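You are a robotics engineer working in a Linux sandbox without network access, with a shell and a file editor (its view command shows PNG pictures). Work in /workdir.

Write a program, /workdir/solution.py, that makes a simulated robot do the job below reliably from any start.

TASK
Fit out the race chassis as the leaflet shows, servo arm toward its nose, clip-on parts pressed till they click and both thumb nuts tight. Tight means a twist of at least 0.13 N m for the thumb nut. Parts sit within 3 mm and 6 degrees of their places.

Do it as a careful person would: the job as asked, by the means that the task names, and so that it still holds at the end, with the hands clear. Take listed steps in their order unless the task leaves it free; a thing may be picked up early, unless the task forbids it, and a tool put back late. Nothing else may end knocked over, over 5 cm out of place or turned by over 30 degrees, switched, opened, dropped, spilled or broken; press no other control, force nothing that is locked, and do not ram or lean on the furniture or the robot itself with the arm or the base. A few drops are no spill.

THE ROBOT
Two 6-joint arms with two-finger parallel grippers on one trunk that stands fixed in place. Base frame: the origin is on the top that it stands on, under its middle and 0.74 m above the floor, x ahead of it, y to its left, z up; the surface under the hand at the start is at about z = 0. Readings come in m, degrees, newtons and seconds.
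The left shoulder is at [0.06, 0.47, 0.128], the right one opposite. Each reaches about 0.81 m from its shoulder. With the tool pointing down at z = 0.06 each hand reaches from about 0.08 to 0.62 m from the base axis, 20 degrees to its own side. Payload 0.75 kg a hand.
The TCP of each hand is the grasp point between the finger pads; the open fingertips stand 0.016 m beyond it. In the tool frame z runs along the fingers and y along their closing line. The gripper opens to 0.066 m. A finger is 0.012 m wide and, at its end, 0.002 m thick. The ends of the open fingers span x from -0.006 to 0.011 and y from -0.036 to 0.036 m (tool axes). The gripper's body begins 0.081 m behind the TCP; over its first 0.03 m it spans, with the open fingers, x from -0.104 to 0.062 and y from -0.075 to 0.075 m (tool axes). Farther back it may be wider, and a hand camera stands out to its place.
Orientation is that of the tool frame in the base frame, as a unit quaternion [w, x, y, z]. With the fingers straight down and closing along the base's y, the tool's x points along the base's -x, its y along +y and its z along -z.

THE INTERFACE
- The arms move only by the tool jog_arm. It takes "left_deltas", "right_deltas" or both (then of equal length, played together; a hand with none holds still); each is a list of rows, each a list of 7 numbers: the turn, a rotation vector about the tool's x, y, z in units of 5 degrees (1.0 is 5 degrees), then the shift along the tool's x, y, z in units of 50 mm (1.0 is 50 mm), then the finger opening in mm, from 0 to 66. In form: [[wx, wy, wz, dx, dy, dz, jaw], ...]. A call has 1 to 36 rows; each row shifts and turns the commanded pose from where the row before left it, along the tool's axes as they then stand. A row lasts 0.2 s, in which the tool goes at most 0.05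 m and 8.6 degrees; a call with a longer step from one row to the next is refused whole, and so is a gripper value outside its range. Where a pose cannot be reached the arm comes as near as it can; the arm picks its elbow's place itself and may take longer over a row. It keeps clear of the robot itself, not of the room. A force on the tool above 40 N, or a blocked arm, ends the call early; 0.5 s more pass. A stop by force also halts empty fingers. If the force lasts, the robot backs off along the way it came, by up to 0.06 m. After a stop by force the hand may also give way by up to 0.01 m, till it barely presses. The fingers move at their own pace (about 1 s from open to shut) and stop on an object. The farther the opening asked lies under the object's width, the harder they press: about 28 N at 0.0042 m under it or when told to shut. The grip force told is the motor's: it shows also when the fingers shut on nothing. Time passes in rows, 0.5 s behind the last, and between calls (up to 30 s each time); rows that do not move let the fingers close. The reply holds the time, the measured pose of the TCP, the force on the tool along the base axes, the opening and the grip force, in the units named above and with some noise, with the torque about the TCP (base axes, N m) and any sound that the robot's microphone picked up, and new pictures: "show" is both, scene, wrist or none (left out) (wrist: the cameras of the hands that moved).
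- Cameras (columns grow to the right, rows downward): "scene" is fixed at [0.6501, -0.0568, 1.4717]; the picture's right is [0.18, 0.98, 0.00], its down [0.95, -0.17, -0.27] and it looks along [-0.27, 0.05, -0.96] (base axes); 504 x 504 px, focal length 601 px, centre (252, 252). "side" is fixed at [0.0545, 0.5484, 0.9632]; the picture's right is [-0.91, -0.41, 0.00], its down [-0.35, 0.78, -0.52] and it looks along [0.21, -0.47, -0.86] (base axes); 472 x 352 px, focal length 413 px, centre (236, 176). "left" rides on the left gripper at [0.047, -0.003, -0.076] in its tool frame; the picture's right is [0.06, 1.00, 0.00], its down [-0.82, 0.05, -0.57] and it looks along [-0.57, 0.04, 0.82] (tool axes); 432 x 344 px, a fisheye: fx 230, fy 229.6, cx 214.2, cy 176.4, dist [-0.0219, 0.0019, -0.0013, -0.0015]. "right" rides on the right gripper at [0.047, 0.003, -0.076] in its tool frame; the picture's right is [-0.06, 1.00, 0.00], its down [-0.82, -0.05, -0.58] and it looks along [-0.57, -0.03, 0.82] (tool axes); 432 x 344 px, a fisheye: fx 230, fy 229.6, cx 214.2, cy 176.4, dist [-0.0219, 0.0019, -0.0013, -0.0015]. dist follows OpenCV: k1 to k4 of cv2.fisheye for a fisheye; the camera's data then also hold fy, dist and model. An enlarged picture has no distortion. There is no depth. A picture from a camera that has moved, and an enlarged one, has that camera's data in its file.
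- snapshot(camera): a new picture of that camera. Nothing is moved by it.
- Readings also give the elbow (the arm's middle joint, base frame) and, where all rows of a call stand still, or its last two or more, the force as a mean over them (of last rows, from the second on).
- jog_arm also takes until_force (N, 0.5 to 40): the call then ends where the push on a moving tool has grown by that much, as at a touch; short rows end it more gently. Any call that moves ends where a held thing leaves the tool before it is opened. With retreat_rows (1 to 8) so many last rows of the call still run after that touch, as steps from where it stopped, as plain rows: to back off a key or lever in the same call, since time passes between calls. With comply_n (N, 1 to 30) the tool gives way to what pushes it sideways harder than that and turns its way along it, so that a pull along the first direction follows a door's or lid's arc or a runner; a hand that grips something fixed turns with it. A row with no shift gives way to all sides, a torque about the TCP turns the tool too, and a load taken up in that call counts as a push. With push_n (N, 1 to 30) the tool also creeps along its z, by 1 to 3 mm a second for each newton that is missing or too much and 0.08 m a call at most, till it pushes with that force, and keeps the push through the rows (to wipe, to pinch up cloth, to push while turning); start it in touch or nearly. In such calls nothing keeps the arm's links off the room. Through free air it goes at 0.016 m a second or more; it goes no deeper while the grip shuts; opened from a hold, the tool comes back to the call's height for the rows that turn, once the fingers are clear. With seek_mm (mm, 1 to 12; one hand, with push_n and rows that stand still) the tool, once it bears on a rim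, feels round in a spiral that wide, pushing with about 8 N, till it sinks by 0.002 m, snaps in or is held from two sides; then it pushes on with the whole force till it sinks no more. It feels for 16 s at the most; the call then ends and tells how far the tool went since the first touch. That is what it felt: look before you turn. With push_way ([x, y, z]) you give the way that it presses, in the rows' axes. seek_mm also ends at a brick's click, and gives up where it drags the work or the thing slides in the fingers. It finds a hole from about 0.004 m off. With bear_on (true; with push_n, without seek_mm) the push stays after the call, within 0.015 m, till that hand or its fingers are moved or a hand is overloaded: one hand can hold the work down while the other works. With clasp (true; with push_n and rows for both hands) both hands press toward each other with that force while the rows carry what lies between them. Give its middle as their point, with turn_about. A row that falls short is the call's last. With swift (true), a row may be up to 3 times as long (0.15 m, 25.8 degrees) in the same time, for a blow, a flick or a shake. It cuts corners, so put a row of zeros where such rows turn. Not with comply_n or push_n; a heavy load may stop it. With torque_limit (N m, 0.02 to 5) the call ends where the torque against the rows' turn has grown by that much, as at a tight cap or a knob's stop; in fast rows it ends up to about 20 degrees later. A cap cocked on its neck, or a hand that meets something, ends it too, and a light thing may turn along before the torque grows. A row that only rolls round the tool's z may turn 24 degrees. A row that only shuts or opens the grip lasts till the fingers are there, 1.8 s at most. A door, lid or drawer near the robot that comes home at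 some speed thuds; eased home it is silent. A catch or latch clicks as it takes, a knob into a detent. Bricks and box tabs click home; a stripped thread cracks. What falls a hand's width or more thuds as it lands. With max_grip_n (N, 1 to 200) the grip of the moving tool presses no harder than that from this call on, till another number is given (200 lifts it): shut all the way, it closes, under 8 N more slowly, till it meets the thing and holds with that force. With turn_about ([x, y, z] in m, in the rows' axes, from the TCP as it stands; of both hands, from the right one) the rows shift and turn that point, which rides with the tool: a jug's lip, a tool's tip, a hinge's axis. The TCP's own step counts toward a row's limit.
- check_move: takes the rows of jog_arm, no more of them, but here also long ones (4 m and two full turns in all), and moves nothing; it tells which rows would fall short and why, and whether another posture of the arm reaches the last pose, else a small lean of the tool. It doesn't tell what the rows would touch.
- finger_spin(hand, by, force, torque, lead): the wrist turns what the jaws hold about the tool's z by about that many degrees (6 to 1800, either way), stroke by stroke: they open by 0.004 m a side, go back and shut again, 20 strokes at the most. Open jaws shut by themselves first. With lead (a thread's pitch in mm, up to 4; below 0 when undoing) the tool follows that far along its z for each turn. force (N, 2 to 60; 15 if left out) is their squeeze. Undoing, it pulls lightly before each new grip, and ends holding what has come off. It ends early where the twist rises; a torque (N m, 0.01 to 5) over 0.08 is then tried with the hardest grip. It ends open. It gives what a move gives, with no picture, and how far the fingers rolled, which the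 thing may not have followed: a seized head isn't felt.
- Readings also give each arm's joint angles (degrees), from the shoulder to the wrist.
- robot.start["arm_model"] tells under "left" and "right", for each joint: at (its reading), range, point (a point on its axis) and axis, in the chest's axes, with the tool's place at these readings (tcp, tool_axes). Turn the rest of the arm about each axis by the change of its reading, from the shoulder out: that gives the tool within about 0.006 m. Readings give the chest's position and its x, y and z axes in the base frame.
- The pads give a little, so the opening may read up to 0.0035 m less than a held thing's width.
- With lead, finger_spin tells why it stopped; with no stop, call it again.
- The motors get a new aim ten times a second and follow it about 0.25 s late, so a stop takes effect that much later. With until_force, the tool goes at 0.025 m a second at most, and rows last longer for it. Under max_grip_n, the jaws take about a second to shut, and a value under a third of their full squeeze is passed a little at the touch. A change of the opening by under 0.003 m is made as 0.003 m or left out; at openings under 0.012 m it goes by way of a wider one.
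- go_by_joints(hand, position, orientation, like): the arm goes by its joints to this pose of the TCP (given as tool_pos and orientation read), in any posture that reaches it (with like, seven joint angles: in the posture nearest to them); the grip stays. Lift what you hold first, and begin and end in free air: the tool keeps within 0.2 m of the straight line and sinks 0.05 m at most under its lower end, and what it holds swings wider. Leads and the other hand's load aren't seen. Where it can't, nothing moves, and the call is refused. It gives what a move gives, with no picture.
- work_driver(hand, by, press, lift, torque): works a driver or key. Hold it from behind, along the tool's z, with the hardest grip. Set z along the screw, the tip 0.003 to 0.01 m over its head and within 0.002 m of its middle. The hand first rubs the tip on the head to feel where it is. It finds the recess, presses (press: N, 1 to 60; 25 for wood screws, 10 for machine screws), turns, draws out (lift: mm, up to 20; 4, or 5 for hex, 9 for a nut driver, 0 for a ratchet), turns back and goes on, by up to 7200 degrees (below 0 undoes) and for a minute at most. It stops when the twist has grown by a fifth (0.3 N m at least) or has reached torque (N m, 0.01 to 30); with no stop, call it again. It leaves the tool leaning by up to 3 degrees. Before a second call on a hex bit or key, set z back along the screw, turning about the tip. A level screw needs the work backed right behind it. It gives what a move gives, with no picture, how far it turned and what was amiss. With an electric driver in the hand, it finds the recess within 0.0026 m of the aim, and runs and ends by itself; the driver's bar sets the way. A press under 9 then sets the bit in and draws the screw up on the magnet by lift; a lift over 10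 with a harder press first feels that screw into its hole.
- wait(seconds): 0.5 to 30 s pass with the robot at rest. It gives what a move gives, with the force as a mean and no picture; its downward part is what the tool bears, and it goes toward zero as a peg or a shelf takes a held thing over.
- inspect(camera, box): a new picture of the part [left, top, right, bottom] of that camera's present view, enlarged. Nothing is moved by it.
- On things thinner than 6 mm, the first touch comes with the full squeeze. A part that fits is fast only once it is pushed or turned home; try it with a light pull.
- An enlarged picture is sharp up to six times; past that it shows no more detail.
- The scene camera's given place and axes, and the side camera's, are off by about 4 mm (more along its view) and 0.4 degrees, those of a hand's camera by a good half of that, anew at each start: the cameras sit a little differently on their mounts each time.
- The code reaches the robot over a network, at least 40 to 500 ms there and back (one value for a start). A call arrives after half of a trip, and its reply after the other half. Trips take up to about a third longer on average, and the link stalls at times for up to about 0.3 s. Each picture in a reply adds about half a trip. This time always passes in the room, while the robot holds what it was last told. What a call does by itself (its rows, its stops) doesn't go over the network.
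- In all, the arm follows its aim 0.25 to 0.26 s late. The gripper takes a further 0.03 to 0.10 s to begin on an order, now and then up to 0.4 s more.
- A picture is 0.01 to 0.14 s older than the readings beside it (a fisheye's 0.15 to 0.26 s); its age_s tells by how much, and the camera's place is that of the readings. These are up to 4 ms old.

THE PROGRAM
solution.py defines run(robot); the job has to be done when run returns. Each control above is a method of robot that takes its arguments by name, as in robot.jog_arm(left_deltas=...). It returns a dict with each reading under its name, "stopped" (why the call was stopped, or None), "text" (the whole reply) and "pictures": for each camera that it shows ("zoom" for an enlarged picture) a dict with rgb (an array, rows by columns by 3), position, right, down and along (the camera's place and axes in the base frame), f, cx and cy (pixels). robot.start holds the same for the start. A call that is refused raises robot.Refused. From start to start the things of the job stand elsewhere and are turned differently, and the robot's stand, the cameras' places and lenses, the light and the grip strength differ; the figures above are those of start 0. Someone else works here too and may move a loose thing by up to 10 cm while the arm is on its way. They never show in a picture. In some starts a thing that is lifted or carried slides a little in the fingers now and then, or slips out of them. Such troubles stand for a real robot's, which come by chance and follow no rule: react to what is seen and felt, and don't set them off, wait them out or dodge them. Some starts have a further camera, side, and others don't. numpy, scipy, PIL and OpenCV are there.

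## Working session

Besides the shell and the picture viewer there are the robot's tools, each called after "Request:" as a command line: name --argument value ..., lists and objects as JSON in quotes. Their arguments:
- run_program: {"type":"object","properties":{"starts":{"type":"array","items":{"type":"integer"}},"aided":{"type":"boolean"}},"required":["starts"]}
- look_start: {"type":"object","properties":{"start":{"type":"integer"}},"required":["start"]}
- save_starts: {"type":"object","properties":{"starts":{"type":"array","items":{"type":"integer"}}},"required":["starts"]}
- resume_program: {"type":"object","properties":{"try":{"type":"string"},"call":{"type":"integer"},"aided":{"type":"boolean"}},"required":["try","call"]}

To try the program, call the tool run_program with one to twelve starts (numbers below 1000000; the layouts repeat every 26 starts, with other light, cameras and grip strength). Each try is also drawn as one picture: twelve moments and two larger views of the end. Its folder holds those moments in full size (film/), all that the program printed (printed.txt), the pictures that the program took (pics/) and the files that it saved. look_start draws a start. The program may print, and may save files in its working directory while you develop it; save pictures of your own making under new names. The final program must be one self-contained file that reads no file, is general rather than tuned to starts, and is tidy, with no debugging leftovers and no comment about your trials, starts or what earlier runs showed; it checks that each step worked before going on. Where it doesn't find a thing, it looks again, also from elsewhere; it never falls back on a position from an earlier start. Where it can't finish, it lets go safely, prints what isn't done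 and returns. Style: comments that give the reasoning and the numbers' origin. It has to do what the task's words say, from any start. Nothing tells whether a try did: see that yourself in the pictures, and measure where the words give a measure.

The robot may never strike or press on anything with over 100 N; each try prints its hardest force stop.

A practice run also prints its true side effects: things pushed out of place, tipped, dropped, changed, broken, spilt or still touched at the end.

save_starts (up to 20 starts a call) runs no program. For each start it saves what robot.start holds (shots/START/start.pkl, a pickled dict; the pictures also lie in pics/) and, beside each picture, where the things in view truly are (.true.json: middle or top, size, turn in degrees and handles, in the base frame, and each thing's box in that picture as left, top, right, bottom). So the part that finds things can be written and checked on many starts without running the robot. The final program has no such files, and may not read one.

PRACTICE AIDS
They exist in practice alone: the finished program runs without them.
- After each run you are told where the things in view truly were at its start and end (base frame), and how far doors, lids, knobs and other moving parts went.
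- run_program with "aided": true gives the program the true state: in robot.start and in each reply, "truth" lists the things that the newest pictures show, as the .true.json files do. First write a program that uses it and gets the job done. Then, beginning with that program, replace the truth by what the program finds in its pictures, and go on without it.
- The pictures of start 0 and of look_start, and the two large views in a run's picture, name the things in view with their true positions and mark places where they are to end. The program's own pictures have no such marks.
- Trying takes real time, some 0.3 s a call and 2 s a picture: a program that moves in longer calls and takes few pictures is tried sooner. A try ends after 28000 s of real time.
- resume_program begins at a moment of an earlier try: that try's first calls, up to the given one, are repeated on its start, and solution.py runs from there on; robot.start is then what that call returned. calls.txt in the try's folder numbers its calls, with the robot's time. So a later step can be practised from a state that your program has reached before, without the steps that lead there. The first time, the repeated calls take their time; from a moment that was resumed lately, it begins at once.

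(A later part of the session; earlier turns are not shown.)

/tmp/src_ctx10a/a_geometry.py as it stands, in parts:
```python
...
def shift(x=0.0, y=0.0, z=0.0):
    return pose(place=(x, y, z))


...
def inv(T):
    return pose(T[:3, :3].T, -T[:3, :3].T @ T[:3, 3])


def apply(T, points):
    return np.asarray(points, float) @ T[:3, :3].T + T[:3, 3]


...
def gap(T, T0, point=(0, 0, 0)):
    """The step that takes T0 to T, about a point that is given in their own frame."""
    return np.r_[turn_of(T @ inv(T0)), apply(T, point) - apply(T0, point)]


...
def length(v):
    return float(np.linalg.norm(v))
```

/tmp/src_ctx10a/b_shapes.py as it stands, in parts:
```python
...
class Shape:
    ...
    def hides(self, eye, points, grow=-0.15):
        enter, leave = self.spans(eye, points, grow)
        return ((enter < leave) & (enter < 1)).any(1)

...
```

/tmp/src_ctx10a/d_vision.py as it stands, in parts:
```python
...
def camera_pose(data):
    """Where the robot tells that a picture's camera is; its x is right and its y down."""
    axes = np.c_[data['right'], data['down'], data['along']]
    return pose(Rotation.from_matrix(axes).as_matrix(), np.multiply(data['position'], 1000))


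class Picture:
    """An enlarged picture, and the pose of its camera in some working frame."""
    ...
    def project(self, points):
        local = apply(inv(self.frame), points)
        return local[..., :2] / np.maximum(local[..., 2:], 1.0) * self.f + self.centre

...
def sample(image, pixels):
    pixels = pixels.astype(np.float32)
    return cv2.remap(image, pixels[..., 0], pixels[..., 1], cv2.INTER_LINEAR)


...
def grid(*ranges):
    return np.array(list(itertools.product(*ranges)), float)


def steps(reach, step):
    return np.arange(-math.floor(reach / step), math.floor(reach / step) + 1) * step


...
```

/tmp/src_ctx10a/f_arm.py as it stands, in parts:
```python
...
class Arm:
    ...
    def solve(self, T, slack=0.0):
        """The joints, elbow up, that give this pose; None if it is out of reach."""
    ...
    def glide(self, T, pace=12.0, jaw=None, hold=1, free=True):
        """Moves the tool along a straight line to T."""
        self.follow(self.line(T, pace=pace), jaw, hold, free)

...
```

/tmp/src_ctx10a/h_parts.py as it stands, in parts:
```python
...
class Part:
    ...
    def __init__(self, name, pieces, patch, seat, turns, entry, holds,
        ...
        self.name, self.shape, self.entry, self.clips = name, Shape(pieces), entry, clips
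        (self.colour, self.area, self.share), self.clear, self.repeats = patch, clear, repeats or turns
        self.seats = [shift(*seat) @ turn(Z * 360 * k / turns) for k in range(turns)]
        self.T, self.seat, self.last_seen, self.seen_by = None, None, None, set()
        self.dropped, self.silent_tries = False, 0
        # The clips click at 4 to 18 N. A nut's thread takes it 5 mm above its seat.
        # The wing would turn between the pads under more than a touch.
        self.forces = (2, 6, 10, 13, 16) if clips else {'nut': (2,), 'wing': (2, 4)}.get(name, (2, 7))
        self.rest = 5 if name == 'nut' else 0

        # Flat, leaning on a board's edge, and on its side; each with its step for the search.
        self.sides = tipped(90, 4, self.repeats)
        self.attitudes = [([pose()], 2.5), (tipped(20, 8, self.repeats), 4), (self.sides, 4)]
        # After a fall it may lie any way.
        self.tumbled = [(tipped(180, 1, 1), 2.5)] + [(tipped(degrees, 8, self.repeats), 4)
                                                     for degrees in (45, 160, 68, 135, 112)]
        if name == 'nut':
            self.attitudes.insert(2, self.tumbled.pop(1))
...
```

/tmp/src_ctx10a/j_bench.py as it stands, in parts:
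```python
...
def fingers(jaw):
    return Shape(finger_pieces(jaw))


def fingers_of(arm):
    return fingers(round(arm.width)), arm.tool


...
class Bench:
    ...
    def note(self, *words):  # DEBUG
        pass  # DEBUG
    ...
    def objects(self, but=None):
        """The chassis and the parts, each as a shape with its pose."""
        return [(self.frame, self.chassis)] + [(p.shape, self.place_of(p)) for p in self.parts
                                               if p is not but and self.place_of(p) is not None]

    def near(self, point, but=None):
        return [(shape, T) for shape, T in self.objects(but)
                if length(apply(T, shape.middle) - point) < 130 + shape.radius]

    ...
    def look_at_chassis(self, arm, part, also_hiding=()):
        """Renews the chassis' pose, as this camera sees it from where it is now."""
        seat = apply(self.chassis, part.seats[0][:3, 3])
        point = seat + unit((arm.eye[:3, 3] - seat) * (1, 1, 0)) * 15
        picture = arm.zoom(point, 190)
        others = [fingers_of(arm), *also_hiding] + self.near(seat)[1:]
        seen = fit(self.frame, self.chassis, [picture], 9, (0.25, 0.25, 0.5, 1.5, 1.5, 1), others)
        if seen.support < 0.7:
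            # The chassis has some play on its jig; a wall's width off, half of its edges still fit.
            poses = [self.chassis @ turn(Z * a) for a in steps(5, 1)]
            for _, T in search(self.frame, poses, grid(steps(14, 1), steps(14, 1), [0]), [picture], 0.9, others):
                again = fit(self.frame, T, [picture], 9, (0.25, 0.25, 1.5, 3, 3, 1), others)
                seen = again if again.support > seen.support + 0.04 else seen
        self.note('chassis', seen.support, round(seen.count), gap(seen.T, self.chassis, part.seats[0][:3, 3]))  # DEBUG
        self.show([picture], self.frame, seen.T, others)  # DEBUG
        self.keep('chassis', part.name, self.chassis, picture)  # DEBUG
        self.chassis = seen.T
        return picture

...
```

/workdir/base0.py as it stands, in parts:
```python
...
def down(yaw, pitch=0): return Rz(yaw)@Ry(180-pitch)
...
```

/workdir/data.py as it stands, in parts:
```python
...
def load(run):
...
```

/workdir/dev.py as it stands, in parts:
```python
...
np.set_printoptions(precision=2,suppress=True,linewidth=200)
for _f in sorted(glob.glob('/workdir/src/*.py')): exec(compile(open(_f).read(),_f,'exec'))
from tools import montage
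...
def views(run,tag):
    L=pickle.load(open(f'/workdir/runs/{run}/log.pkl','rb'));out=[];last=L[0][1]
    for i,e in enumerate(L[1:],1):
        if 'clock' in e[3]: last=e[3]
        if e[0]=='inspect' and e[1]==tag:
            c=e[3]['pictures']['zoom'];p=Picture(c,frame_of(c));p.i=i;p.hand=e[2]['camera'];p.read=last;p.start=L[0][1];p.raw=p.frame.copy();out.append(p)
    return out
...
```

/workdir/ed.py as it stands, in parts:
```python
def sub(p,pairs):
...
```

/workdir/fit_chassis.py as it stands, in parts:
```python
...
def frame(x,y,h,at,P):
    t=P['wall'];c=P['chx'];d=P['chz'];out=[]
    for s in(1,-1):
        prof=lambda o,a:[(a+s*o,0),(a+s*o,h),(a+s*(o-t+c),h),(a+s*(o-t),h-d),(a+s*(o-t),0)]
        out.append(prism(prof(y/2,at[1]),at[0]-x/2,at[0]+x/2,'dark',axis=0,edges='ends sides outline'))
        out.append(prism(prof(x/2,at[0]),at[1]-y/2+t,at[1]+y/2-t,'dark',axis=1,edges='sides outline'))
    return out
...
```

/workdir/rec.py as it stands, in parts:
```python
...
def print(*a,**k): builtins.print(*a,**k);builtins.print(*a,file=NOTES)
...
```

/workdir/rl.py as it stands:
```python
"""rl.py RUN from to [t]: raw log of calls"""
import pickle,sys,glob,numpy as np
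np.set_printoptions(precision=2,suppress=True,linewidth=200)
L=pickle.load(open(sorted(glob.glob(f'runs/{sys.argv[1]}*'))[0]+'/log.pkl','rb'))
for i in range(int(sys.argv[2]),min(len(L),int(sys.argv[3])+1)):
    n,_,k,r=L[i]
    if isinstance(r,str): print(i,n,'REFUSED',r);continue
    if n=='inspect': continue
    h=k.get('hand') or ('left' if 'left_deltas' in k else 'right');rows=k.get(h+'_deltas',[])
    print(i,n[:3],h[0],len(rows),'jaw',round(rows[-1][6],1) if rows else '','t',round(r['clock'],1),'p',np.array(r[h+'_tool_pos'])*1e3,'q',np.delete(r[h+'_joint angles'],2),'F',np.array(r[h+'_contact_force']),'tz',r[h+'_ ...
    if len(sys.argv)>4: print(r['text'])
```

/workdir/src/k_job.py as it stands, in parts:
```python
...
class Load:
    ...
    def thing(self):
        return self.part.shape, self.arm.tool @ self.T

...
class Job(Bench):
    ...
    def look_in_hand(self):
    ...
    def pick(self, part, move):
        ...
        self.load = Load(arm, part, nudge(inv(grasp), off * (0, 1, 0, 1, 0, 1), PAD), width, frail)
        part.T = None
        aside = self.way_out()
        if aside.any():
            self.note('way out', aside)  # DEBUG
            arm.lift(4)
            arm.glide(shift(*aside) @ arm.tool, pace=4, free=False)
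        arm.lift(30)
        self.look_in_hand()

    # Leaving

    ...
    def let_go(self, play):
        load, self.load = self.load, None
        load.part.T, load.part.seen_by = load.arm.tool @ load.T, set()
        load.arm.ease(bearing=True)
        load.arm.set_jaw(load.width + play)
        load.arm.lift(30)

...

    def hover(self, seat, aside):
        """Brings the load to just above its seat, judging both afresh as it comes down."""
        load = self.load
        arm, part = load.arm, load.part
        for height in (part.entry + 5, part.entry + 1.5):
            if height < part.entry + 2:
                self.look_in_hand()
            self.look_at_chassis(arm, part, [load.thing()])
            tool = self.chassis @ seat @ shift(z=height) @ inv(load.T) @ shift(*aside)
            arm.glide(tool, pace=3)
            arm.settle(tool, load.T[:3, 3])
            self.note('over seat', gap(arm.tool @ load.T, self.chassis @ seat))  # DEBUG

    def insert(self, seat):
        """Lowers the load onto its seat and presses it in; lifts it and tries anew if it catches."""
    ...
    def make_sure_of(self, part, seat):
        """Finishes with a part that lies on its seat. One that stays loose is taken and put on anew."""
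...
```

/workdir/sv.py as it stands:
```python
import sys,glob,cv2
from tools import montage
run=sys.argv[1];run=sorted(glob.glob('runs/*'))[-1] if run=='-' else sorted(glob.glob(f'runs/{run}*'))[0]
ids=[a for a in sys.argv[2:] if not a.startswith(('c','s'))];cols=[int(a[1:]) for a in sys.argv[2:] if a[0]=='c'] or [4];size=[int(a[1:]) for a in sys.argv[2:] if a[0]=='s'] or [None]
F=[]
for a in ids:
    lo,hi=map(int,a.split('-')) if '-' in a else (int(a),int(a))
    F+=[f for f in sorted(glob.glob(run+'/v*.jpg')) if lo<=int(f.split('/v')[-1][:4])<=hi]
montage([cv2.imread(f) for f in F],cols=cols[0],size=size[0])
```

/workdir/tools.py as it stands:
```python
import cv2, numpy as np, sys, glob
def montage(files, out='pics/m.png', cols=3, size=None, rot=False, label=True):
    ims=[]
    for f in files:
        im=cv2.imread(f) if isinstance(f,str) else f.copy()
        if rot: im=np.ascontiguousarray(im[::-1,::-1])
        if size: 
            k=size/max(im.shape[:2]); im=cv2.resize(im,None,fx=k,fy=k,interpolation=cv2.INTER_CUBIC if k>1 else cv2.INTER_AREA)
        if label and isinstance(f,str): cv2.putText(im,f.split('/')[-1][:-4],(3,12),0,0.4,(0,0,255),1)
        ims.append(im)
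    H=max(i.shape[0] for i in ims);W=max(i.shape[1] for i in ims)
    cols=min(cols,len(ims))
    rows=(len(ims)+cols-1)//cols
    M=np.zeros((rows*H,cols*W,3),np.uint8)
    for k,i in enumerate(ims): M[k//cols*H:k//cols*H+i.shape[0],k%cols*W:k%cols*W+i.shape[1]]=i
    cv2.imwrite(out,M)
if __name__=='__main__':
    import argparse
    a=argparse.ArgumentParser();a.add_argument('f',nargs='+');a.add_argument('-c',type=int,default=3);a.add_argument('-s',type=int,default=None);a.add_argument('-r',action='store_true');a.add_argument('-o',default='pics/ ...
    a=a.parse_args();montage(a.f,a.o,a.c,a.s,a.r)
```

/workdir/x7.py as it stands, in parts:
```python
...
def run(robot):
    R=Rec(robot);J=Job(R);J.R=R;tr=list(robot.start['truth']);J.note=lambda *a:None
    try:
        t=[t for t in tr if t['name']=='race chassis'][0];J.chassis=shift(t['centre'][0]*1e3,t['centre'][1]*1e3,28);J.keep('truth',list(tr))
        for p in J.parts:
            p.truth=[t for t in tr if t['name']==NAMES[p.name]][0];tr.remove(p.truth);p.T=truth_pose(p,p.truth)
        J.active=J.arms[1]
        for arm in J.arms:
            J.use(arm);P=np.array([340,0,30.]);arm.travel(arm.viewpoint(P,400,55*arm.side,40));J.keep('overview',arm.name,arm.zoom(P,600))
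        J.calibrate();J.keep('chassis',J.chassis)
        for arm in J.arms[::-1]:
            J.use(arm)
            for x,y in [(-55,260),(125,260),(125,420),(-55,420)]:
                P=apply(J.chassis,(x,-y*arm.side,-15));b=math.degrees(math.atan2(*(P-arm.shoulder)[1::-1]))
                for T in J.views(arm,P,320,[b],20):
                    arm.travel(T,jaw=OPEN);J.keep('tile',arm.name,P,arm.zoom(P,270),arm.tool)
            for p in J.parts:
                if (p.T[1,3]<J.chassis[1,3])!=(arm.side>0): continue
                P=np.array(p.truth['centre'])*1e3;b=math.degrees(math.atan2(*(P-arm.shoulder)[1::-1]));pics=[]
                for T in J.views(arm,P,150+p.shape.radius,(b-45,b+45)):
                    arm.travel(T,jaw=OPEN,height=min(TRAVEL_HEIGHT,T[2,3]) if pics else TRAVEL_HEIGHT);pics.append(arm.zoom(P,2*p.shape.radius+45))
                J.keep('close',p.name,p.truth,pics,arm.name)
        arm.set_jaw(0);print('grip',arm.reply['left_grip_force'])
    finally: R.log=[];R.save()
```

```bash
cd /workdir; export OMP_NUM_THREADS=1; cat > /tmp/lf.py <<'E'
import sys;sys.path.insert(0,'/workdir')
from dev import *
import pickle,json
ims=[]
for k in range(26):
    s=pickle.load(open(f'shots/{k}/start.pkl','rb'))
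    c=None
    for n in s['pictures']:
        for t in json.load(open(f'shots/{k}/pics/000_{n}.true.json'))['things']:
            if t['name']=='race chassis': c=np.array(t['centre'][:2])*1000
    if c is None: continue
    d=s['pictures']['scene'];p=Picture(d,camera_pose(d))
    xs,ys=np.arange(140,420,2.),np.arange(-320,340,2.)
    P=np.stack(np.meshgrid(ys,xs),-1)[...,::-1]+c;P=np.dstack([P,0*P[...,0]])
    im=np.ascontiguousarray(sample(p.rgb,p.project(P))[...,::-1])
    f=lambda x,y:(int((y+320)/2),int((x-140)/2))
    cv2.rectangle(im,f(205,-235),f(370,270),(0,0,255),1);cv2.putText(im,str(k),(2,14),0,.5,(255,0,0),2)
    ims.append(im)
while len(ims)%4: ims.append(ims[0]*0)
cv2.imwrite('pics/m.png',np.vstack([np.hstack(ims[i:i+4]) for i in range(0,len(ims),4)]))
E
python /tmp/lf.py
```

```text
(no output)
```

View /workdir/pics/m.png

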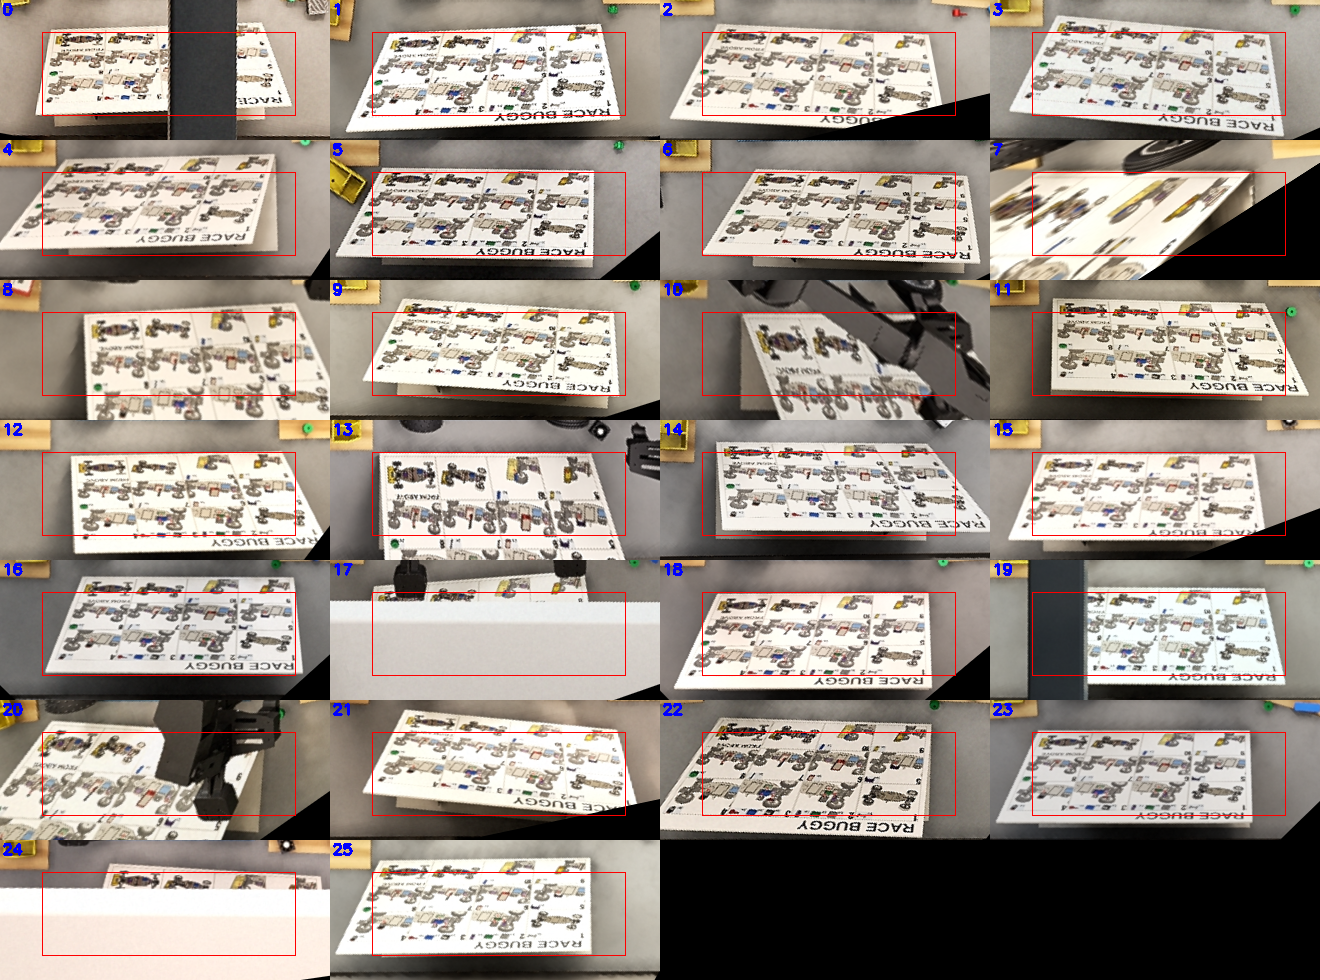

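```bash
cd /workdir; awk '/plan wing/{f=1} /plan clamp/{f=0} f' runs/044_start86/notes.txt | grep -v "over seat" | cut -c1-150 | head -120
```

```text
[828] plan wing right seat 0.21 lean 5.0 pad [  0.  -39.3  18. ] w 2.6 ground 0.44 tilts 5.3 5.02
[831] hover 0.78 [-0.22  0.15  0.02  0.19 -0.67  1.19]
[836] at grasp [ 0.19  0.3   0.23 -0.68  0.28 -0.39]
[838] width 1.7 2.6 32.8
[840] in hand 0.74 [-0.78 -0.12 -0.21 -0.37 -0.75  0.46]  1.7
[845] in hand 0.72 [-0.13  0.28  0.02 -0.08  0.11 -0.03]  1.7
[846] chassis 0.44 490 [ 0.06  0.05 -0.03 -1.39 -0.13  0.48]
[848] in hand 0.72 [ 0.02 -0.04  0.   -0.01  0.01 -0.08]  1.7
[849] chassis 0.45 480 [-0.02  0.   -0.04 -0.06 -0.74  0.28]
[851] pressed 2 [ 0.14 -0.78  0.09  2.22 -1.09  4.22] [ 1.3 -0.2 11.2] []
[852] pressed 4 [ 0.06 -0.69  0.13  1.96 -1.51  3.36] [ 0.2 -1.  11.3] []
[854] in hand 0.63 [ 4.23  3.77  1.01 -1.77 -0.18 -5.07] SLID 3.2
[855] chassis 0.43 406 [ 0.14  0.03  0.28 -0.47 -0.93 -0.17]
[855] seated 0.59 8.32 6.19
[857] in hand 0.73 [-3.48 -4.27 -1.    1.82  0.17  4.91] SLID 1.7
[858] chassis 0.47 495 [ 0.09 -0.01 -0.76 -0.08 -3.48 -1.8 ]
[863] in hand 0.73 [-0.76  0.14  0.08 -0.03  0.03  0.09]  1.7
[864] chassis 0.42 458 [ 0.17 -0.06  0.33 -1.16  0.83  0.24]
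[867] pressed 2 [ 0.05 -0.71 -0.13  2.77 -0.25  4.62] [ 0.8 -0.9 11.2] []
[868] pressed 4 [ 0.12 -0.64 -0.13  2.64 -0.31  3.97] [ 1.9  0.8 12.7] []
[870] in hand 0.62 [ 4.47  3.71  0.37 -2.03  0.   -5.58] SLID 3.4
[871] chassis 0.43 424 [ 0.22 -0.01  0.32  1.01 -0.37 -0.15]
[871] seated 1.22 9.31 6.15
[873] in hand 0.72 [-4.25 -4.22 -0.4   2.2   0.29  5.33] SLID 1.7
[874] chassis 0.45 469 [-0.16 -0.05 -0.1  -0.49 -0.33 -0.23]
[877] in hand 0.73 [-0.89  0.1   0.06 -0.08 -0.06  0.01]  1.7
[878] chassis 0.44 467 [-0.05 -0.02  0.01 -0.1   0.28 -0.25]
[880] pressed 2 [ 0.4  -0.67 -0.12  1.11  0.14  4.45] [ 2.4  0.8 13. ] []
[881] pressed 4 [ 0.14 -0.57 -0.15  0.99 -0.29  2.97] [ 0.3 -1.3  7.2] []
[883] in hand 0.6 [ 5.49  3.87 -0.11 -2.22 -0.07 -6.16] SLID 3.6
[884] chassis 0.41 419 [ 0.25 -0.01  0.12  0.54  0.12  0.1 ]
[884] seated 2.57 8.85 7.02
[886] in hand 0.73 [-4.54 -4.47 -0.08  2.26  0.2   5.6 ] SLID 1.7
[887] chassis 0.44 479 [-0.05 -0.04 -0.22  0.65 -0.07 -0.47]
[890] in hand 0.73 [-0.86  0.23  0.08 -0.09 -0.09  0.11]  1.7
[891] chassis 0.41 466 [ 0.09 -0.05  0.02 -0.08  1.68  0.86]
[894] pressed 2 [ 0.2  -0.55 -0.01  1.72 -1.7   3.22] [-2.1 -2.   9.2] []
[895] pressed 4 [ 0.23 -0.53  0.13  1.61 -1.58  2.95] [0.9 0.9 9.8] []
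[897] in hand 0.62 [ 4.88  3.88  0.08 -2.36 -0.04 -5.94] SLID 3.4
[898] chassis 0.45 400 [ 0.23  0.03  0.06 -0.81 -1.21 -0.78]
[898] seated 0.92 9.29 6.59
[900] in hand 0.73 [-4.13 -4.53 -0.17  2.38  0.06  5.33] SLID 1.7
[901] chassis 0.45 463 [-0.26 -0.02  0.07 -0.35 -0.21 -0.26]
[904] in hand 0.74 [-0.72  0.12 -0.04 -0.07  0.04  0.05]  1.7
[905] chassis 0.41 472 [ 0.09 -0.11 -0.    1.35  1.32  0.53]
[907] pressed 2 [ 0.16 -0.66 -0.04  1.27  0.49  4.78] [-0.4 -0.6 10.5] []
[908] pressed 4 [ 0.07 -0.46  0.06  1.28  0.24  2.93] [ 2.1  2.  13. ] []
[910] in hand 0.55 [ 2.44  1.07 -0.25  0.11  0.48 -4.9 ] SLID 3.4
[911] chassis 0.43 392 [ 0.09  0.03  0.07 -1.02 -1.03 -0.63]
[911] seated 1.74 8.2 2.92
[913] in hand 0.74 [-2.06 -3.48  0.2  -0.28 -0.47  4.3 ] SLID 1.7
[914] chassis 0.44 459 [-0.21 -0.03 -0.02 -0.32  0.   -0.12]
[917] in hand 0.75 [-0.45  0.01 -0.05 -0.02  0.01  0.07]  1.7
[918] chassis 0.43 470 [ 0.01 -0.1   0.02  1.6   0.74 -0.02]
[921] pressed 2 [ 0.12 -0.76  0.09  3.61 -0.27  6.4 ] [-1.5 -2.6 12.6] []
[922] pressed 4 [ 0.1  -0.91  0.05  4.41 -0.47  5.48] [ 0.5 -1.2 12. ] []
[924] in hand 0.63 [ 4.86  3.88 -0.2  -2.75  0.17 -5.62] SLID 3.4
[925] chassis 0.41 415 [ 0.15 -0.01 -0.13 -1.04  0.28 -0.12]
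[925] seated 2.16 10.63 6.78
[927] in hand 0.75 [-4.08 -5.01  0.25  2.69 -0.22  5.59] SLID 1.7
[928] chassis 0.44 449 [-0.2  -0.01 -0.02 -0.69 -0.74 -0.4 ]
[932] in hand 0.76 [-0.65  0.07 -0.06 -0.04 -0.01  0.02]  1.7
[933] chassis 0.41 450 [ 0.09 -0.06 -0.03  0.13  0.83  0.05]
[936] pressed 2 [ 0.39 -0.83 -0.3   1.51  0.54  5.42] [ 2.   0.4 14.1] []
[937] pressed 4 [ 0.47 -0.71 -0.37  1.19  0.19  4.37] [ 3.3  1.7 13. ] []
[939] in hand 0.56 [ 2.92  1.58 -0.46  0.22  0.51 -4.65] SLID 3.6
[940] chassis 0.41 404 [ 0.14  0.01  0.04 -0.37  0.08 -0.32]
[940] seated 0.81 9.27 3.98
[942] in hand 0.74 [-2.49 -4.11  0.4  -0.38 -0.48  4.58] SLID 1.7
wing: it doesn't go onto its seat; trying again
[946] in hand 0.77 [-0.6  -0.23 -0.43 -0.02  0.32 -0.12]  1.7
[948] set down [0.36 0.01 0.26 0.04 0.72 1.61]
[959] spot yellow [152.18 106.79  15.  ] 9068 False 0.76
[966] identify ['wing'] wing 0.74 [149.95 105.89  15.8 ] 5.28
[966]    colour 0.81 0.5
[966]    way 0.74 False 5.3 29.52
[966] plan wing right seat 0.41 lean -10.0 pad [  0.  -39.3  18. ] w 2.6 ground -0.55 tilts 10.93 10.52
[974] identify ['wing'] wing 0.75 [153.1  105.18  13.65] 1.65
[974]    colour 0.79 0.5
[974]    way 0.75 False 1.68 29.68
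[974] plan wing right seat 0.11 lean -5.0 pad [  0.  -39.3  18. ] w 2.6 ground -0.78 tilts 5.42 5.56
[978] hover 0.71 [ 0.51  1.41 -0.15  0.34  0.17  1.07]
[983] at grasp [ 0.08 -0.12  0.02  0.57  0.37  2.84]
[985] width 1.7 2.6 32.7
[987] in hand 0.73 [ 0.92 -1.14 -0.5  -0.15 -0.45 -0.14]  1.7
[991] in hand 0.71 [-0.09  0.   -0.07 -0.04  0.2  -0.04]  1.7
[992] chassis 0.46 522 [ 0.17  0.16 -0.09  1.64  0.68  0.12]
[997] in hand 0.72 [-0.05  0.02  0.03 -0.01 -0.05 -0.02]  1.7
[998] chassis 0.51 494 [ 0.18  0.16 -0.02 -0.14  0.41 -0.47]
[1000] pressed 2 [ 0.21 -0.23  0.38  0.04  1.18  4.18] [-0.3  0.5 14.8] []
[1001] pressed 4 [ 0.18 -0.4   0.38  0.25  0.58  3.46] [ 4.   2.1 18.9] []
[1003] in hand 0.59 [-4.01  1.86  0.11 -0.04  0.62 -1.59]  2.3
[1004] chassis 0.52 415 [ 0.19 -0.    0.1   0.04 -0.78 -0.77]
[1004] seated 1.98 5.68 4.27
[1008] chassis 0.59 293 [-0.77  0.01 -0.03 -0.12  2.92  2.39]
[1009] on seat 0.77
[1009] sits 0.72 2.02 1.15
```

```bash
cd /workdir; for d in runs/04[34]_*; do echo "== $d"; awk '/plan wing.*seat/{f=1} /plan clamp/{f=0} f' $d/notes.txt | grep -E "plan|over seat|pressed|seated|sits" | head -8 | sed 's/ pad.*tilts/ /; s/\] \[.*//' | cut -d' ' -f2- | tr -s ' ' | tr '\n' '|' | sed 's/over seat[^|]*|over seat/over/' ; echo; done
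```

```text
== runs/043_start54
plan wing right seat 0.0 lean 0.0 0.52 0.22|over [-0.13 0.1 0.08 0.13 -0.09 13.1 ]|pressed 2 [ 0.13 -0.31 0.16 0.17 0.37 0.83|pressed 4 [ 0.02 -0.39 0.27 0.15 0.23 0.68|seated 0.5 1.41 1.12|sits 0.63 0.41 0.45|
== runs/043_start57
plan wing right seat 0.11 lean 0.0 5.75 0.22|over [-0.06 -0.03 0.19 -0.18 -0.26 13.01]|pressed 2 [-0. 0.07 0.1 0.04 0.41 0.52|pressed 4 [-0.13 -0.01 0.21 0.02 0.16 0.25|seated 0.89 1.09 0.52|sits 0.71 0.06 0.74|
== runs/043_start62
plan wing right seat 0.0 lean 0.0 1.47 0.18|over [-0.01 0.02 -0.03 -0.04 -0.26 13.35]|pressed 2 [-0.11 -0.12 0.09 0.03 0.33 -0.18|pressed 4 [-0.14 -0.14 0.11 -0.07 0.2 -0.4 |seated 1.22 0.69 0.74|sits 0.42 -0.16 1.16|
== runs/043_start64
plan wing right seat 0.0 lean 0.0 1.32 0.31|over [-0.02 0.09 0.14 0.12 0.03 13.36]|pressed 2 [-0.05 -0.08 0.32 0.88 0.73 1.38|pressed 4 [-0.02 -0.22 0.32 0.94 0.57 1.19|seated 0.46 1.89 1.58|sits 0.48 1.26 0.4|
== runs/043_start65
plan wing right seat 0.0 lean 0.0 1.94 0.43|over [-0.03 -0.04 -0.13 -0.18 0.08 13.58]|pressed 2 [ 0.19 -0.15 0.29 -0. 0.62 1.15|pressed 4 [ 0.06 -0.13 0.31 -0.12 0.45 0.25|seated 0.67 0.95 0.91|sits 0.66 0.02 0.59|
== runs/043_start66
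plan wing right seat 0.1 lean 0.0 1.45 0.15|over [ 0.08 -0.09 0.08 0.22 0.04 14. ]|pressed 2 [-0.14 -0.25 0.17 -0.23 -0.11 1. |pressed 4 [-0.16 -0.29 0.18 -0.21 -0.32 0.7 |seated 0.43 1.88 1.64|sits 0.1 -0.16 0.83|
== runs/043_start72
plan wing right seat 0.01 lean 0.0 2.23 0.14|over [-0.01 0. -0.2 0.27 -0.28 13.11]|pressed 2 [ 0.03 -0.12 0.3 -0.56 0.17 0.93|pressed 4 [-0.01 -0.14 0.3 -0.55 0.05 0.8 |seated 1.28 1.68 1.91|sits 0.85 0.68 1.53|
== runs/043_start73
plan wing right seat 0.0 lean 0.0 0.87 0.26|over [ 0.06 0.08 0.11 0.01 0.35 13.82]|pressed 2 [ 0.09 -0.26 0.21 0.29 -0.18 2.02|pressed 4 [ 0.05 -0.28 0.22 0.3 -0.3 1.89|seated 0.36 2.34 1.6|sits 0.34 0.96 0.82|
== runs/043_start74
plan wing right seat 0.0 lean 0.0 1.34 0.4|over [-0.05 0.03 -0.02 -0.43 -0.06 13.4 ]|pressed 2 [ 0.2 -0.12 0.25 0.36 0.46 0.98|pressed 4 [-0. -0.21 0.24 0.38 0.22 0.71|seated 0.39 1.37 1.69|sits 0.62 0.75 0.52|
== runs/043_start78
plan wing right seat 0.03 lean 0.0 0.9 0.3|over [ 0.26 -0.04 0.4 0.2 0.23 14.44]|pressed 2 [ 0.06 -0.59 0.25 1.76 -1.63 4.6 |pressed 4 [-0.15 -0.58 0.37 1.45 -1.96 3.79|seated 0.74 6.47 6.48|sits 1.09 0.2 1.15|
== runs/044_start102

== runs/044_start79
plan wing right seat 0.0 lean 0.0 0.89 0.37|over [-0.12 0.04 0.03 -0.55 0.09 14.14]|pressed 2 [ 0.3 -0.2 0.36 -0.11 0.44 0.95|pressed 4 [ 0.28 -0.19 0.32 -0.09 0.33 0.83|seated 0.6 0.94 1.64|sits 0.62 0.38 1.05|
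== runs/044_start81
plan wing right seat 0.0 lean 0.0 1.19 0.26|over [ 0.04 -0.06 -0.02 0.06 -0.17 13.78]|pressed 2 [-0.13 -0.03 0.24 -0.4 0.32 -0.01|pressed 4 [-0.17 -0.06 0.36 -0.38 0.09 -0.44|seated 0.69 0.84 1.22|sits 0.67 0.35 0.64|
== runs/044_start82
plan wing right seat 0.0 lean 0.0 0.35 0.05|over [ 0.07 0.2 -0.01 -0.26 -0.37 13.38]|pressed 2 [ 0.11 -0.24 0.2 0.21 0.89 1.82|pressed 4 [ 0.1 -0.29 0.2 0.25 0.71 1.63|seated 0.08 1.66 1.33|sits 0.76 0.29 0.49|
== runs/044_start84
plan wing right seat 0.0 lean 0.0 1.16 0.4|over [ 0.11 -0.01 0.29 -0.21 0.36 13.17]|pressed 2 [-0.06 -0.19 0.4 0.11 -0.12 1.3 |pressed 4 [-0.09 -0.25 0.41 0.23 -0.33 1.08|seated 0.71 2.04 1.44|sits 0.49 1.24 0.15|
== runs/044_start86
plan wing right seat 0.21 lean 5.0 5.3 5.02|over [ 0.25 -0.05 0.07 0.42 0.17 13.3 ]|pressed 2 [ 0.14 -0.78 0.09 2.22 -1.09 4.22|pressed 4 [ 0.06 -0.69 0.13 1.96 -1.51 3.36|seated 0.59 8.32 6.19|over seat [-0.08 -0.03 -0.09 1.23 -0.22 16.93]|over seat [ 0.14 -0.1 -0.02 1.04 0.19 13.89]|
== runs/044_start87
plan wing right seat 0.0 lean 0.0 0.8 0.25|over [-0.02 -0.07 0.32 -0.21 0.12 13.24]|pressed 2 [0.08 0.02 0.41 0.16 1.02 0.55|pressed 4 [ 0.07 -0. 0.39 0.16 0.61 -0.06|seated 1.1 1.67 1.37|sits 1.02 0.44 0.56|
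== runs/044_start89
plan wing right seat 0.0 lean 0.0 1.34 0.42|over [ 0.01 0.08 -0.07 -0.44 -0.34 13.12]|pressed 2 [ 0.27 -0.17 0.14 0.16 2.22 2.59|pressed 4 [ 0.27 -0.24 0.1 0.23 2.12 2.39|seated 2.87 3.68 2.11|sits 3.07 2.38 2.11|sits 1.12 3.22 1.23|
```

```bash
cd /workdir; export OMP_NUM_THREADS=1; python rl.py 044_start86 845 857 | cut -c1-200; python sv.py 044_start86 848 849 854 855 c2 s600
```

```text
847 jog r 5 jaw 0.0 t 1943.6 p [ 373.7 -280.7  134.4] q [  32.1    0.9  107.4   -1.9   66.8 -149.5] F [1.  1.3 3.5] tz -0.01 w 1.7 32.8  
850 jog r 3 jaw 0.0 t 1950.0 p [ 374.1 -281.   131.5] q [  31.8    0.9  107.9   -1.6   65.9 -149.7] F [1.2 0.4 3.4] tz 0.01 w 1.7 33.4  
851 jog r 7 jaw 0.0 t 1952.3 p [ 375.5 -282.2  122.5] q [  31.8    1.2  109.4   -2.2   63.6 -149.5] F [ 1.3 -0.2 11.2] tz 0.06 w 3.0 33.3  
852 jog r 4 jaw 0.0 t 1954.0 p [ 375.3 -282.6  121.7] q [  31.8    1.3  109.4   -2.2   63.5 -149.5] F [ 0.2 -1.  11.3] tz 0.0 w 3.2 33.0  
853 go_ r 0 jaw  t 1955.2 p [ 375.4 -282.7  121.6] q [  31.8    1.3  109.4   -2.2   63.5 -149.5] F [ 1.3 -0.8  8.7] tz 0.06 w 3.2 33.1  
856 jog r 4 jaw 0.0 t 1962.0 p [ 375.9 -282.9  133.7] q [  31.7    0.5  108.    -2.2   65.6 -149.3] F [ 0.1 -0.1 -6.6] tz -0.04 w 1.7 33.2  
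```

View /workdir/pics/m.png

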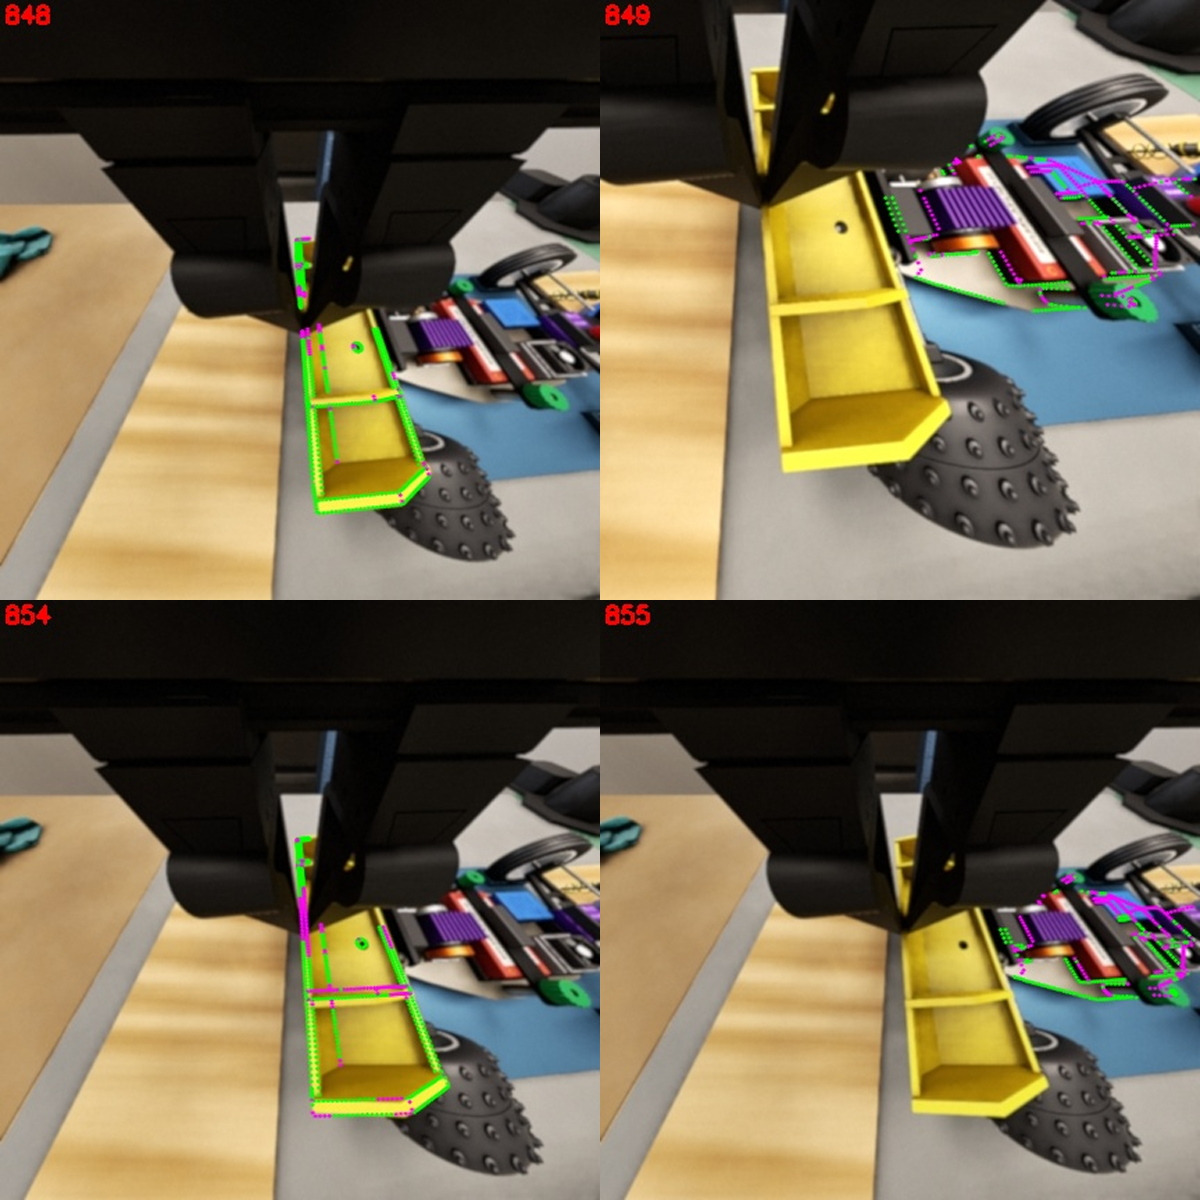

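```bash
cd /workdir; export OMP_NUM_THREADS=1 OPENBLAS_NUM_THREADS=1; for d in runs/04[34]_*; do echo -n "$d "; awk '/plan clamp.*seat/{f=1} f' $d/notes.txt | grep -E "chassis 0|pressed|seated|sits|top" | head -9 | sed 's/\] \[.*\]  *\[/ /' | cut -d' ' -f2- | tr -s ' ' | awk '/chassis/{printf "c%s/%s ",$2,$3;next} /pressed/{printf "p%s:%s,%s,%s ",$2,$(NF-3),$(NF-2),$(NF-1);next} {printf "%s | ",$0}'; echo; done | cut -c1-200; python - <<'E'
from ed import sub
sub('src/j_bench.py',[
("others = [fingers_of(arm), *also_hiding] + self.near(seat)[1:]","others = [fingers_of(arm), *also_hiding] + self.objects()[1:]"),
])
sub('src/k_job.py',[
('''    def hover(self, seat, aside):
        """Brings the load to just above its seat, judging both afresh as it comes down."""
        load = self.load
        arm, part = load.arm, load.part
        for height in (part.entry + 5, part.entry + 1.5):
            if height < part.entry + 2:
                self.look_in_hand()
            self.look_at_chassis(arm, part, [load.thing()])
''','''    def look_past_load(self, seat):
        """Looks at a seat that the load would hide, with the hand moved aside by up to 50 mm."""
        load = self.load
        arm, part = load.arm, load.part
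        over = shift(z=part.entry + 12) @ self.chassis @ seat @ inv(load.T)
        points = apply(self.chassis, [p for p in self.frame.point if length(p - seat[:3, 3]) < 35])

        def hidden(tool):
            eye, things = apply(tool, arm.mount[:3, 3]), [(part.shape, tool @ load.T), fingers_of(arm, tool)]
            covered = [shape.hides(apply(inv(T), eye), apply(inv(T), points), 3) for shape, T in things]
            return np.any(covered, 0).sum() + 0.1 * length(gap(tool, over)[3:])

        tools = [shift(x, y) @ over for x, y in grid(steps(50, 12.5), steps(50, 12.5))]
        arm.glide(over, pace=6, free=False)
        arm.glide(min((T for T in tools if arm.solve(T) is not None), key=hidden, default=over), pace=6)
        self.look_at_chassis(arm, part, [load.thing()])
        arm.glide(over, pace=6)

    def look_under_load(self):
        load = self.load
        if not load.part.hides_seat:
            self.look_at_chassis(load.arm, load.part, [load.thing()])

    def hover(self, seat, aside):
        """Brings the load to just above its seat, judging both afresh as it comes down."""
        load = self.load
        arm, part = load.arm, load.part
        if part.hides_seat:
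            self.look_past_load(seat)
        for height in (part.entry + 5, part.entry + 1.5):
            if height < part.entry + 2:
                self.look_in_hand()
            self.look_under_load()
'''),
('''            self.look_in_hand()
            self.look_at_chassis(arm, part, [load.thing()])
            self.note('seated\'''','''            self.look_in_hand()
            self.look_under_load()
            self.note('seated\''''),
])
sub('src/j_bench.py',[
('''def fingers_of(arm):
    return fingers(round(arm.width)), arm.tool
''','''def fingers_of(arm, tool=None):
    return fingers(round(arm.width)), arm.tool if tool is None else tool
''')])
sub('src/h_parts.py',[
("        self.rest = 5 if name == 'nut' else 0\n","        self.rest, self.hides_seat = 5 if name == 'nut' else 0, name == 'wing'\n")])
E
cat > t40.py <<'E'
def test(J):
    part=J.load.part
    try:
        J.insert(part.seats[0]);J.let_go(6);J.make_sure_of(part,part.seats[0]);print(part.seat is not None)
    finally: print(open('notes.txt').read())
E
time python mkresume.py 044_start86 845 t40.py
```

```text
runs/043_start54 c0.57/198 c0.52/210 p2:-0.36,0.,2.1 p6:-0.27,0.14,1.8 p10:0.13,-0.17,1.1 c0.57/197 sits 0.47 0.19 0.98 | 
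runs/043_start57 c0.57/215 c0.57/206 p2:0.29,-0.02,1.5 p6:0.39,0.09,1.4 p10:-0.26,-0.71,0.49 c0.6/217 sits 0.06 0.49 0.83 | 
runs/043_start62 c0.55/218 c0.53/208 p2:-0.,-0.09,1.53 p6:0.,-0.11,1.44 p10:-0.37,-0.32,0.42 c0.54/225 sits 0.22 0.63 1.12 | 
runs/043_start64 c0.61/219 c0.59/201 p2:0.24,0.35,1.21 p6:-0.26,-0.08,0.05 c0.62/203 sits 0.44 -0.37 0.87 | 
runs/043_start65 c0.52/137 c0.5/136 p2:0.24,-0.34,1.24 p6:0.34,-0.32,1.07 p10:0.4,-0.36,0.61 p13:0.43,0.04,0.3 c0.5/129 seated 0.81 1.36 1.23 | c0.6/116 
runs/043_start66 c0.59/212 c0.58/195 p2:0.05,0.58,1.48 p6:0.09,0.61,1.26 p10:-0.17,0.13,0.14 c0.63/196 sits 0.41 0.06 0.87 | 
runs/043_start72 c0.5/203 c0.53/216 p2:0.3,0.34,1.73 p6:0.07,-0.08,0.94 c0.5/200 sits 0.25 0.33 0.92 | 
runs/043_start73 c0.58/206 c0.58/192 p2:0.32,0.03,2.2 p6:0.44,0.04,2.1 p10:0.12,-0.46,0.81 c0.6/195 sits 0.42 0.15 1.12 | 
runs/043_start74 c0.59/197 c0.57/196 p2:0.18,0.14,1.45 p6:0.29,0.16,1.26 p10:0.21,-0.23,0.46 c0.6/202 sits 0.17 0.26 0.96 | 
runs/043_start78 c0.6/207 c0.56/219 p2:0.13,-0.14,1.53 p6:0.25,0.08,1.55 p10:0.15,-0.25,0.73 c0.58/207 sits 0.62 -0.37 1.24 | 
runs/044_start102 
runs/044_start79 c0.57/199 c0.56/207 p2:-0.15,-0.07,0.73 c0.59/203 sits 0.14 0.64 1.11 | 
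runs/044_start81 c0.52/211 c0.55/215 p2:-0.13,0.35,1.46 p6:-0.23,0.35,1.27 p10:-0.34,0.4,1.08 p13:-0.26,-0.03,0.39 c0.54/201 sits 0.75 0.41 1.22 | 
runs/044_start82 c0.55/198 c0.55/198 p2:0.14,0.08,1.37 p6:0.13,0.09,1.25 p10:-0.47,-0.54,0.16 c0.58/203 sits 0.3 -0.01 0.91 | 
runs/044_start84 c0.57/197 c0.59/189 p2:0.62,0.09,1.68 p6:0.45,-0.43,0.87 c0.62/178 sits 0.28 0.31 0.89 | 
runs/044_start86 c0.54/201 c0.54/193 p2:0.07,-0.47,1.35 c0.58/200 sits 0.35 0.53 1.76 | 
runs/044_start87 c0.54/206 c0.54/218 p2:0.24,0.06,0.93 p6:0.21,0.14,0.84 p10:-0.11,0.18,-0.05 c0.56/205 sits 0.26 -0.18 0.89 | 
runs/044_start89 c0.62/203 c0.61/196 p2:0.15,0.57,2.7 c0.63/200 sits 0.04 1.58 1.36 | 
real	1m37.670s
user	1m36.755s
sys	0m0.980s
```

Request:
resume_program --try "044_start86" --call 845

```text
start 86: the program ran to its end; ended at 1972 s after 18 calls; force stops 0; side effects: none; picture: runs/049_start86/film.png
truly, at the start (base frame, m): steering servo middle [0.297, 0.199, 0.028], turned -167.0 degrees; radio receiver middle [0.285, 0.261, 0.014], turned 0.0 degrees; speed controller middle [0.267, 0.327, 0.017], turned 175.0 degrees; brushless motor middle [0.244, -0.627, 0.018], turned -97.0 degrees; race battery middle [0.486, -0.341, 0.019], turned -107.0 degrees; battery brace middle [0.353, -0.317, 0.014], turned 76.0 degrees; buggy wing middle [0.522, -0.466, 0.02], turned 92.0 degrees; servo arm middle [0.487, 0.195, 0.013], turned 66.0 degrees; receiver cover middle [0.423, 0.239, 0.017], turned -117.0 degrees; cooling fan middle [0.342, 0.298, 0.012], turned 161.0 degrees; heat sink middle [0.401, -0.469, 0.022], turned -138.0 degrees; thumb nut middle [0.525, 0.332, 0.009], turned -37.0 degrees; thumb nut middle [0.493, 0.299, 0.013], turned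 -2.0 degrees; wing clamp middle [0.341, 0.2, 0.013], turned -157.0 degrees; race chassis middle [0.375, -0.065, 0.052], turned -90.0 degrees; set-up jig middle [0.375, -0.054, 0.007], turned -90.0 degrees
truly, at the end (base frame, m): steering servo middle [0.374, 0.048, 0.05], turned -90.0 degrees; radio receiver middle [0.346, 0.003, 0.036], turned -90.0 degrees; speed controller middle [0.404, 0.004, 0.039], turned -90.0 degrees; brushless motor middle [0.368, -0.127, 0.046], turned 90.0 degrees; race battery middle [0.374, -0.065, 0.041], turned -90.0 degrees; battery brace middle [0.375, -0.064, 0.06], turned 90.0 degrees; buggy wing middle [0.375, -0.253, 0.101], turned -89.0 degrees; servo arm middle [0.384, 0.056, 0.074], turned -90.0 degrees; receiver cover middle [0.346, 0.003, 0.039], turned 90.0 degrees; cooling fan middle [0.404, 0.004, 0.053], turned 180.0 degrees; heat sink middle [0.375, -0.127, 0.055], turned 90.0 degrees; thumb nut middle [0.315, -0.065, 0.063], turned -145.0 degrees; thumb nut middle [0.435, -0.065, 0.063], turned 78.0 degrees; wing clamp middle [0.341, 0.2, 0.013], turned -157.0 degrees; motor parts board middle [0.409, -0.392, 0.008], turned -94.0 degrees; race chassis middle [0.375, -0.066, 0.052], turned -90.0 degrees
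True
[3] chassis 0.66 162 [-0.05 -0.02 -0.3  -1.98 -0.09 -0.28]
[6] over seat [-0.03 -0.04  0.26 -0.38  0.19 17.12]
[7] in hand 0.72 [ 0.01 -0.05  0.01 -0.01  0.01 -0.08]  1.7
[9] over seat [-0.06 -0.04  0.02  0.17  0.14 13.37]
[10] pressed 2 [ 0.18 -0.04  0.18  0.29  0.5   0.82] [ 0.9  1.7 11.1] []
[11] pressed 4 [ 0.1  -0.11  0.18  0.35  0.35  0.47] [0.4 1.8 9.4] []
[13] in hand 0.74 [ 1.33  0.42 -0.23 -0.1  -0.12 -0.46]  1.9
[13] seated 0.45 0.97 1.56
[17] chassis 0.65 252 [-0.09 -0.04 -0.1   0.1  -0.71  0.16]
[18] on seat 0.75
[18] sits 1.22 -0.22 1.68
True

cpu 5 calls 19
```

```bash
cd /workdir; export OMP_NUM_THREADS=1; python sv.py 049_start86 3 17 c2 s600; awk '/plan clamp.*seat/{f=1} f' runs/043_start65/notes.txt | tail -12 | cut -c1-150;  awk '/plan wing.*seat/{f=1} /plan clamp/{f=0} f' runs/044_start89/notes.txt | tail -22 | cut -c1-150
```

```text
[1006] on seat 0.9
[1006] sits 0.35 0.6 0.33
[1011] chassis 0.53 248 [-0.18 -0.12 -0.01  3.39  0.75  0.76]
[1016] top press right 10 [-0.13 -0.09  0.09 -0.18  1.09 -0.53] [ 3.5  5.5 18.3] ['snap']
[1020] chassis 0.57 151 [-0.03 -0.1  -0.33 -1.03 -0.18  0.42]
[1021] on seat 0.85
[1021] sits 2.37 -1.58 1.63
[1024] chassis 0.54 265 [-0.07  0.09  0.49  2.12 -0.05  0.45]
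[1025] on seat 0.83
[1025] sits 1.47 -1.45 0.49
The chassis is fitted out.
cpu 159 calls 1027
[812] width 2.2 2.6 28.1
[814] in hand 0.74 [-0.94 -0.   -0.23  0.78  0.24  0.89]  1.8
[819] in hand 0.75 [-0.44  0.05  0.31 -0.07 -0.01 -0.18]  1.8
[820] chassis 0.48 513 [ 0.51 -0.06  0.26 -1.07 -1.95 -1.14]
[822] over seat [ 0.07 -0.11  0.12  0.31 -0.01 17.06]
[823] in hand 0.75 [ 0.02 -0.01 -0.02 -0.01  0.01 -0.03]  1.8
[824] chassis 0.48 533 [ 0.14 -0.07  0.1   0.64 -0.64 -0.87]
[826] over seat [ 0.01  0.08 -0.07 -0.44 -0.34 13.12]
[827] pressed 2 [ 0.27 -0.17  0.14  0.16  2.22  2.59] [ 1.9  2.6 11.1] []
[828] pressed 4 [ 0.27 -0.24  0.1   0.23  2.12  2.39] [ 4.5  5.7 13.8] []
[830] in hand 0.75 [ 1.92 -0.46  0.24  0.   -0.31 -0.82]  2.2
[831] chassis 0.45 436 [ 0.1  -0.02  0.08 -0.34 -0.48 -0.55]
[831] seated 2.87 3.68 2.11
[835] chassis 0.49 602 [-0.12  0.05 -0.21 -0.49  0.44 -0.08]
[836] on seat 0.77
[836] sits 3.07 2.38 2.11
[840] chassis 0.59 273 [-0.42  0.04  0.1   1.02  2.52  1.6 ]
[841] on seat 0.63
[841] sits 1.12 3.22 1.23
[843] chassis 0.58 259 [-0.26  0.04  0.01 -0.53 -0.21  0.21]
[844] on seat 0.81
[844] sits 0.27 0.67 1.36
```

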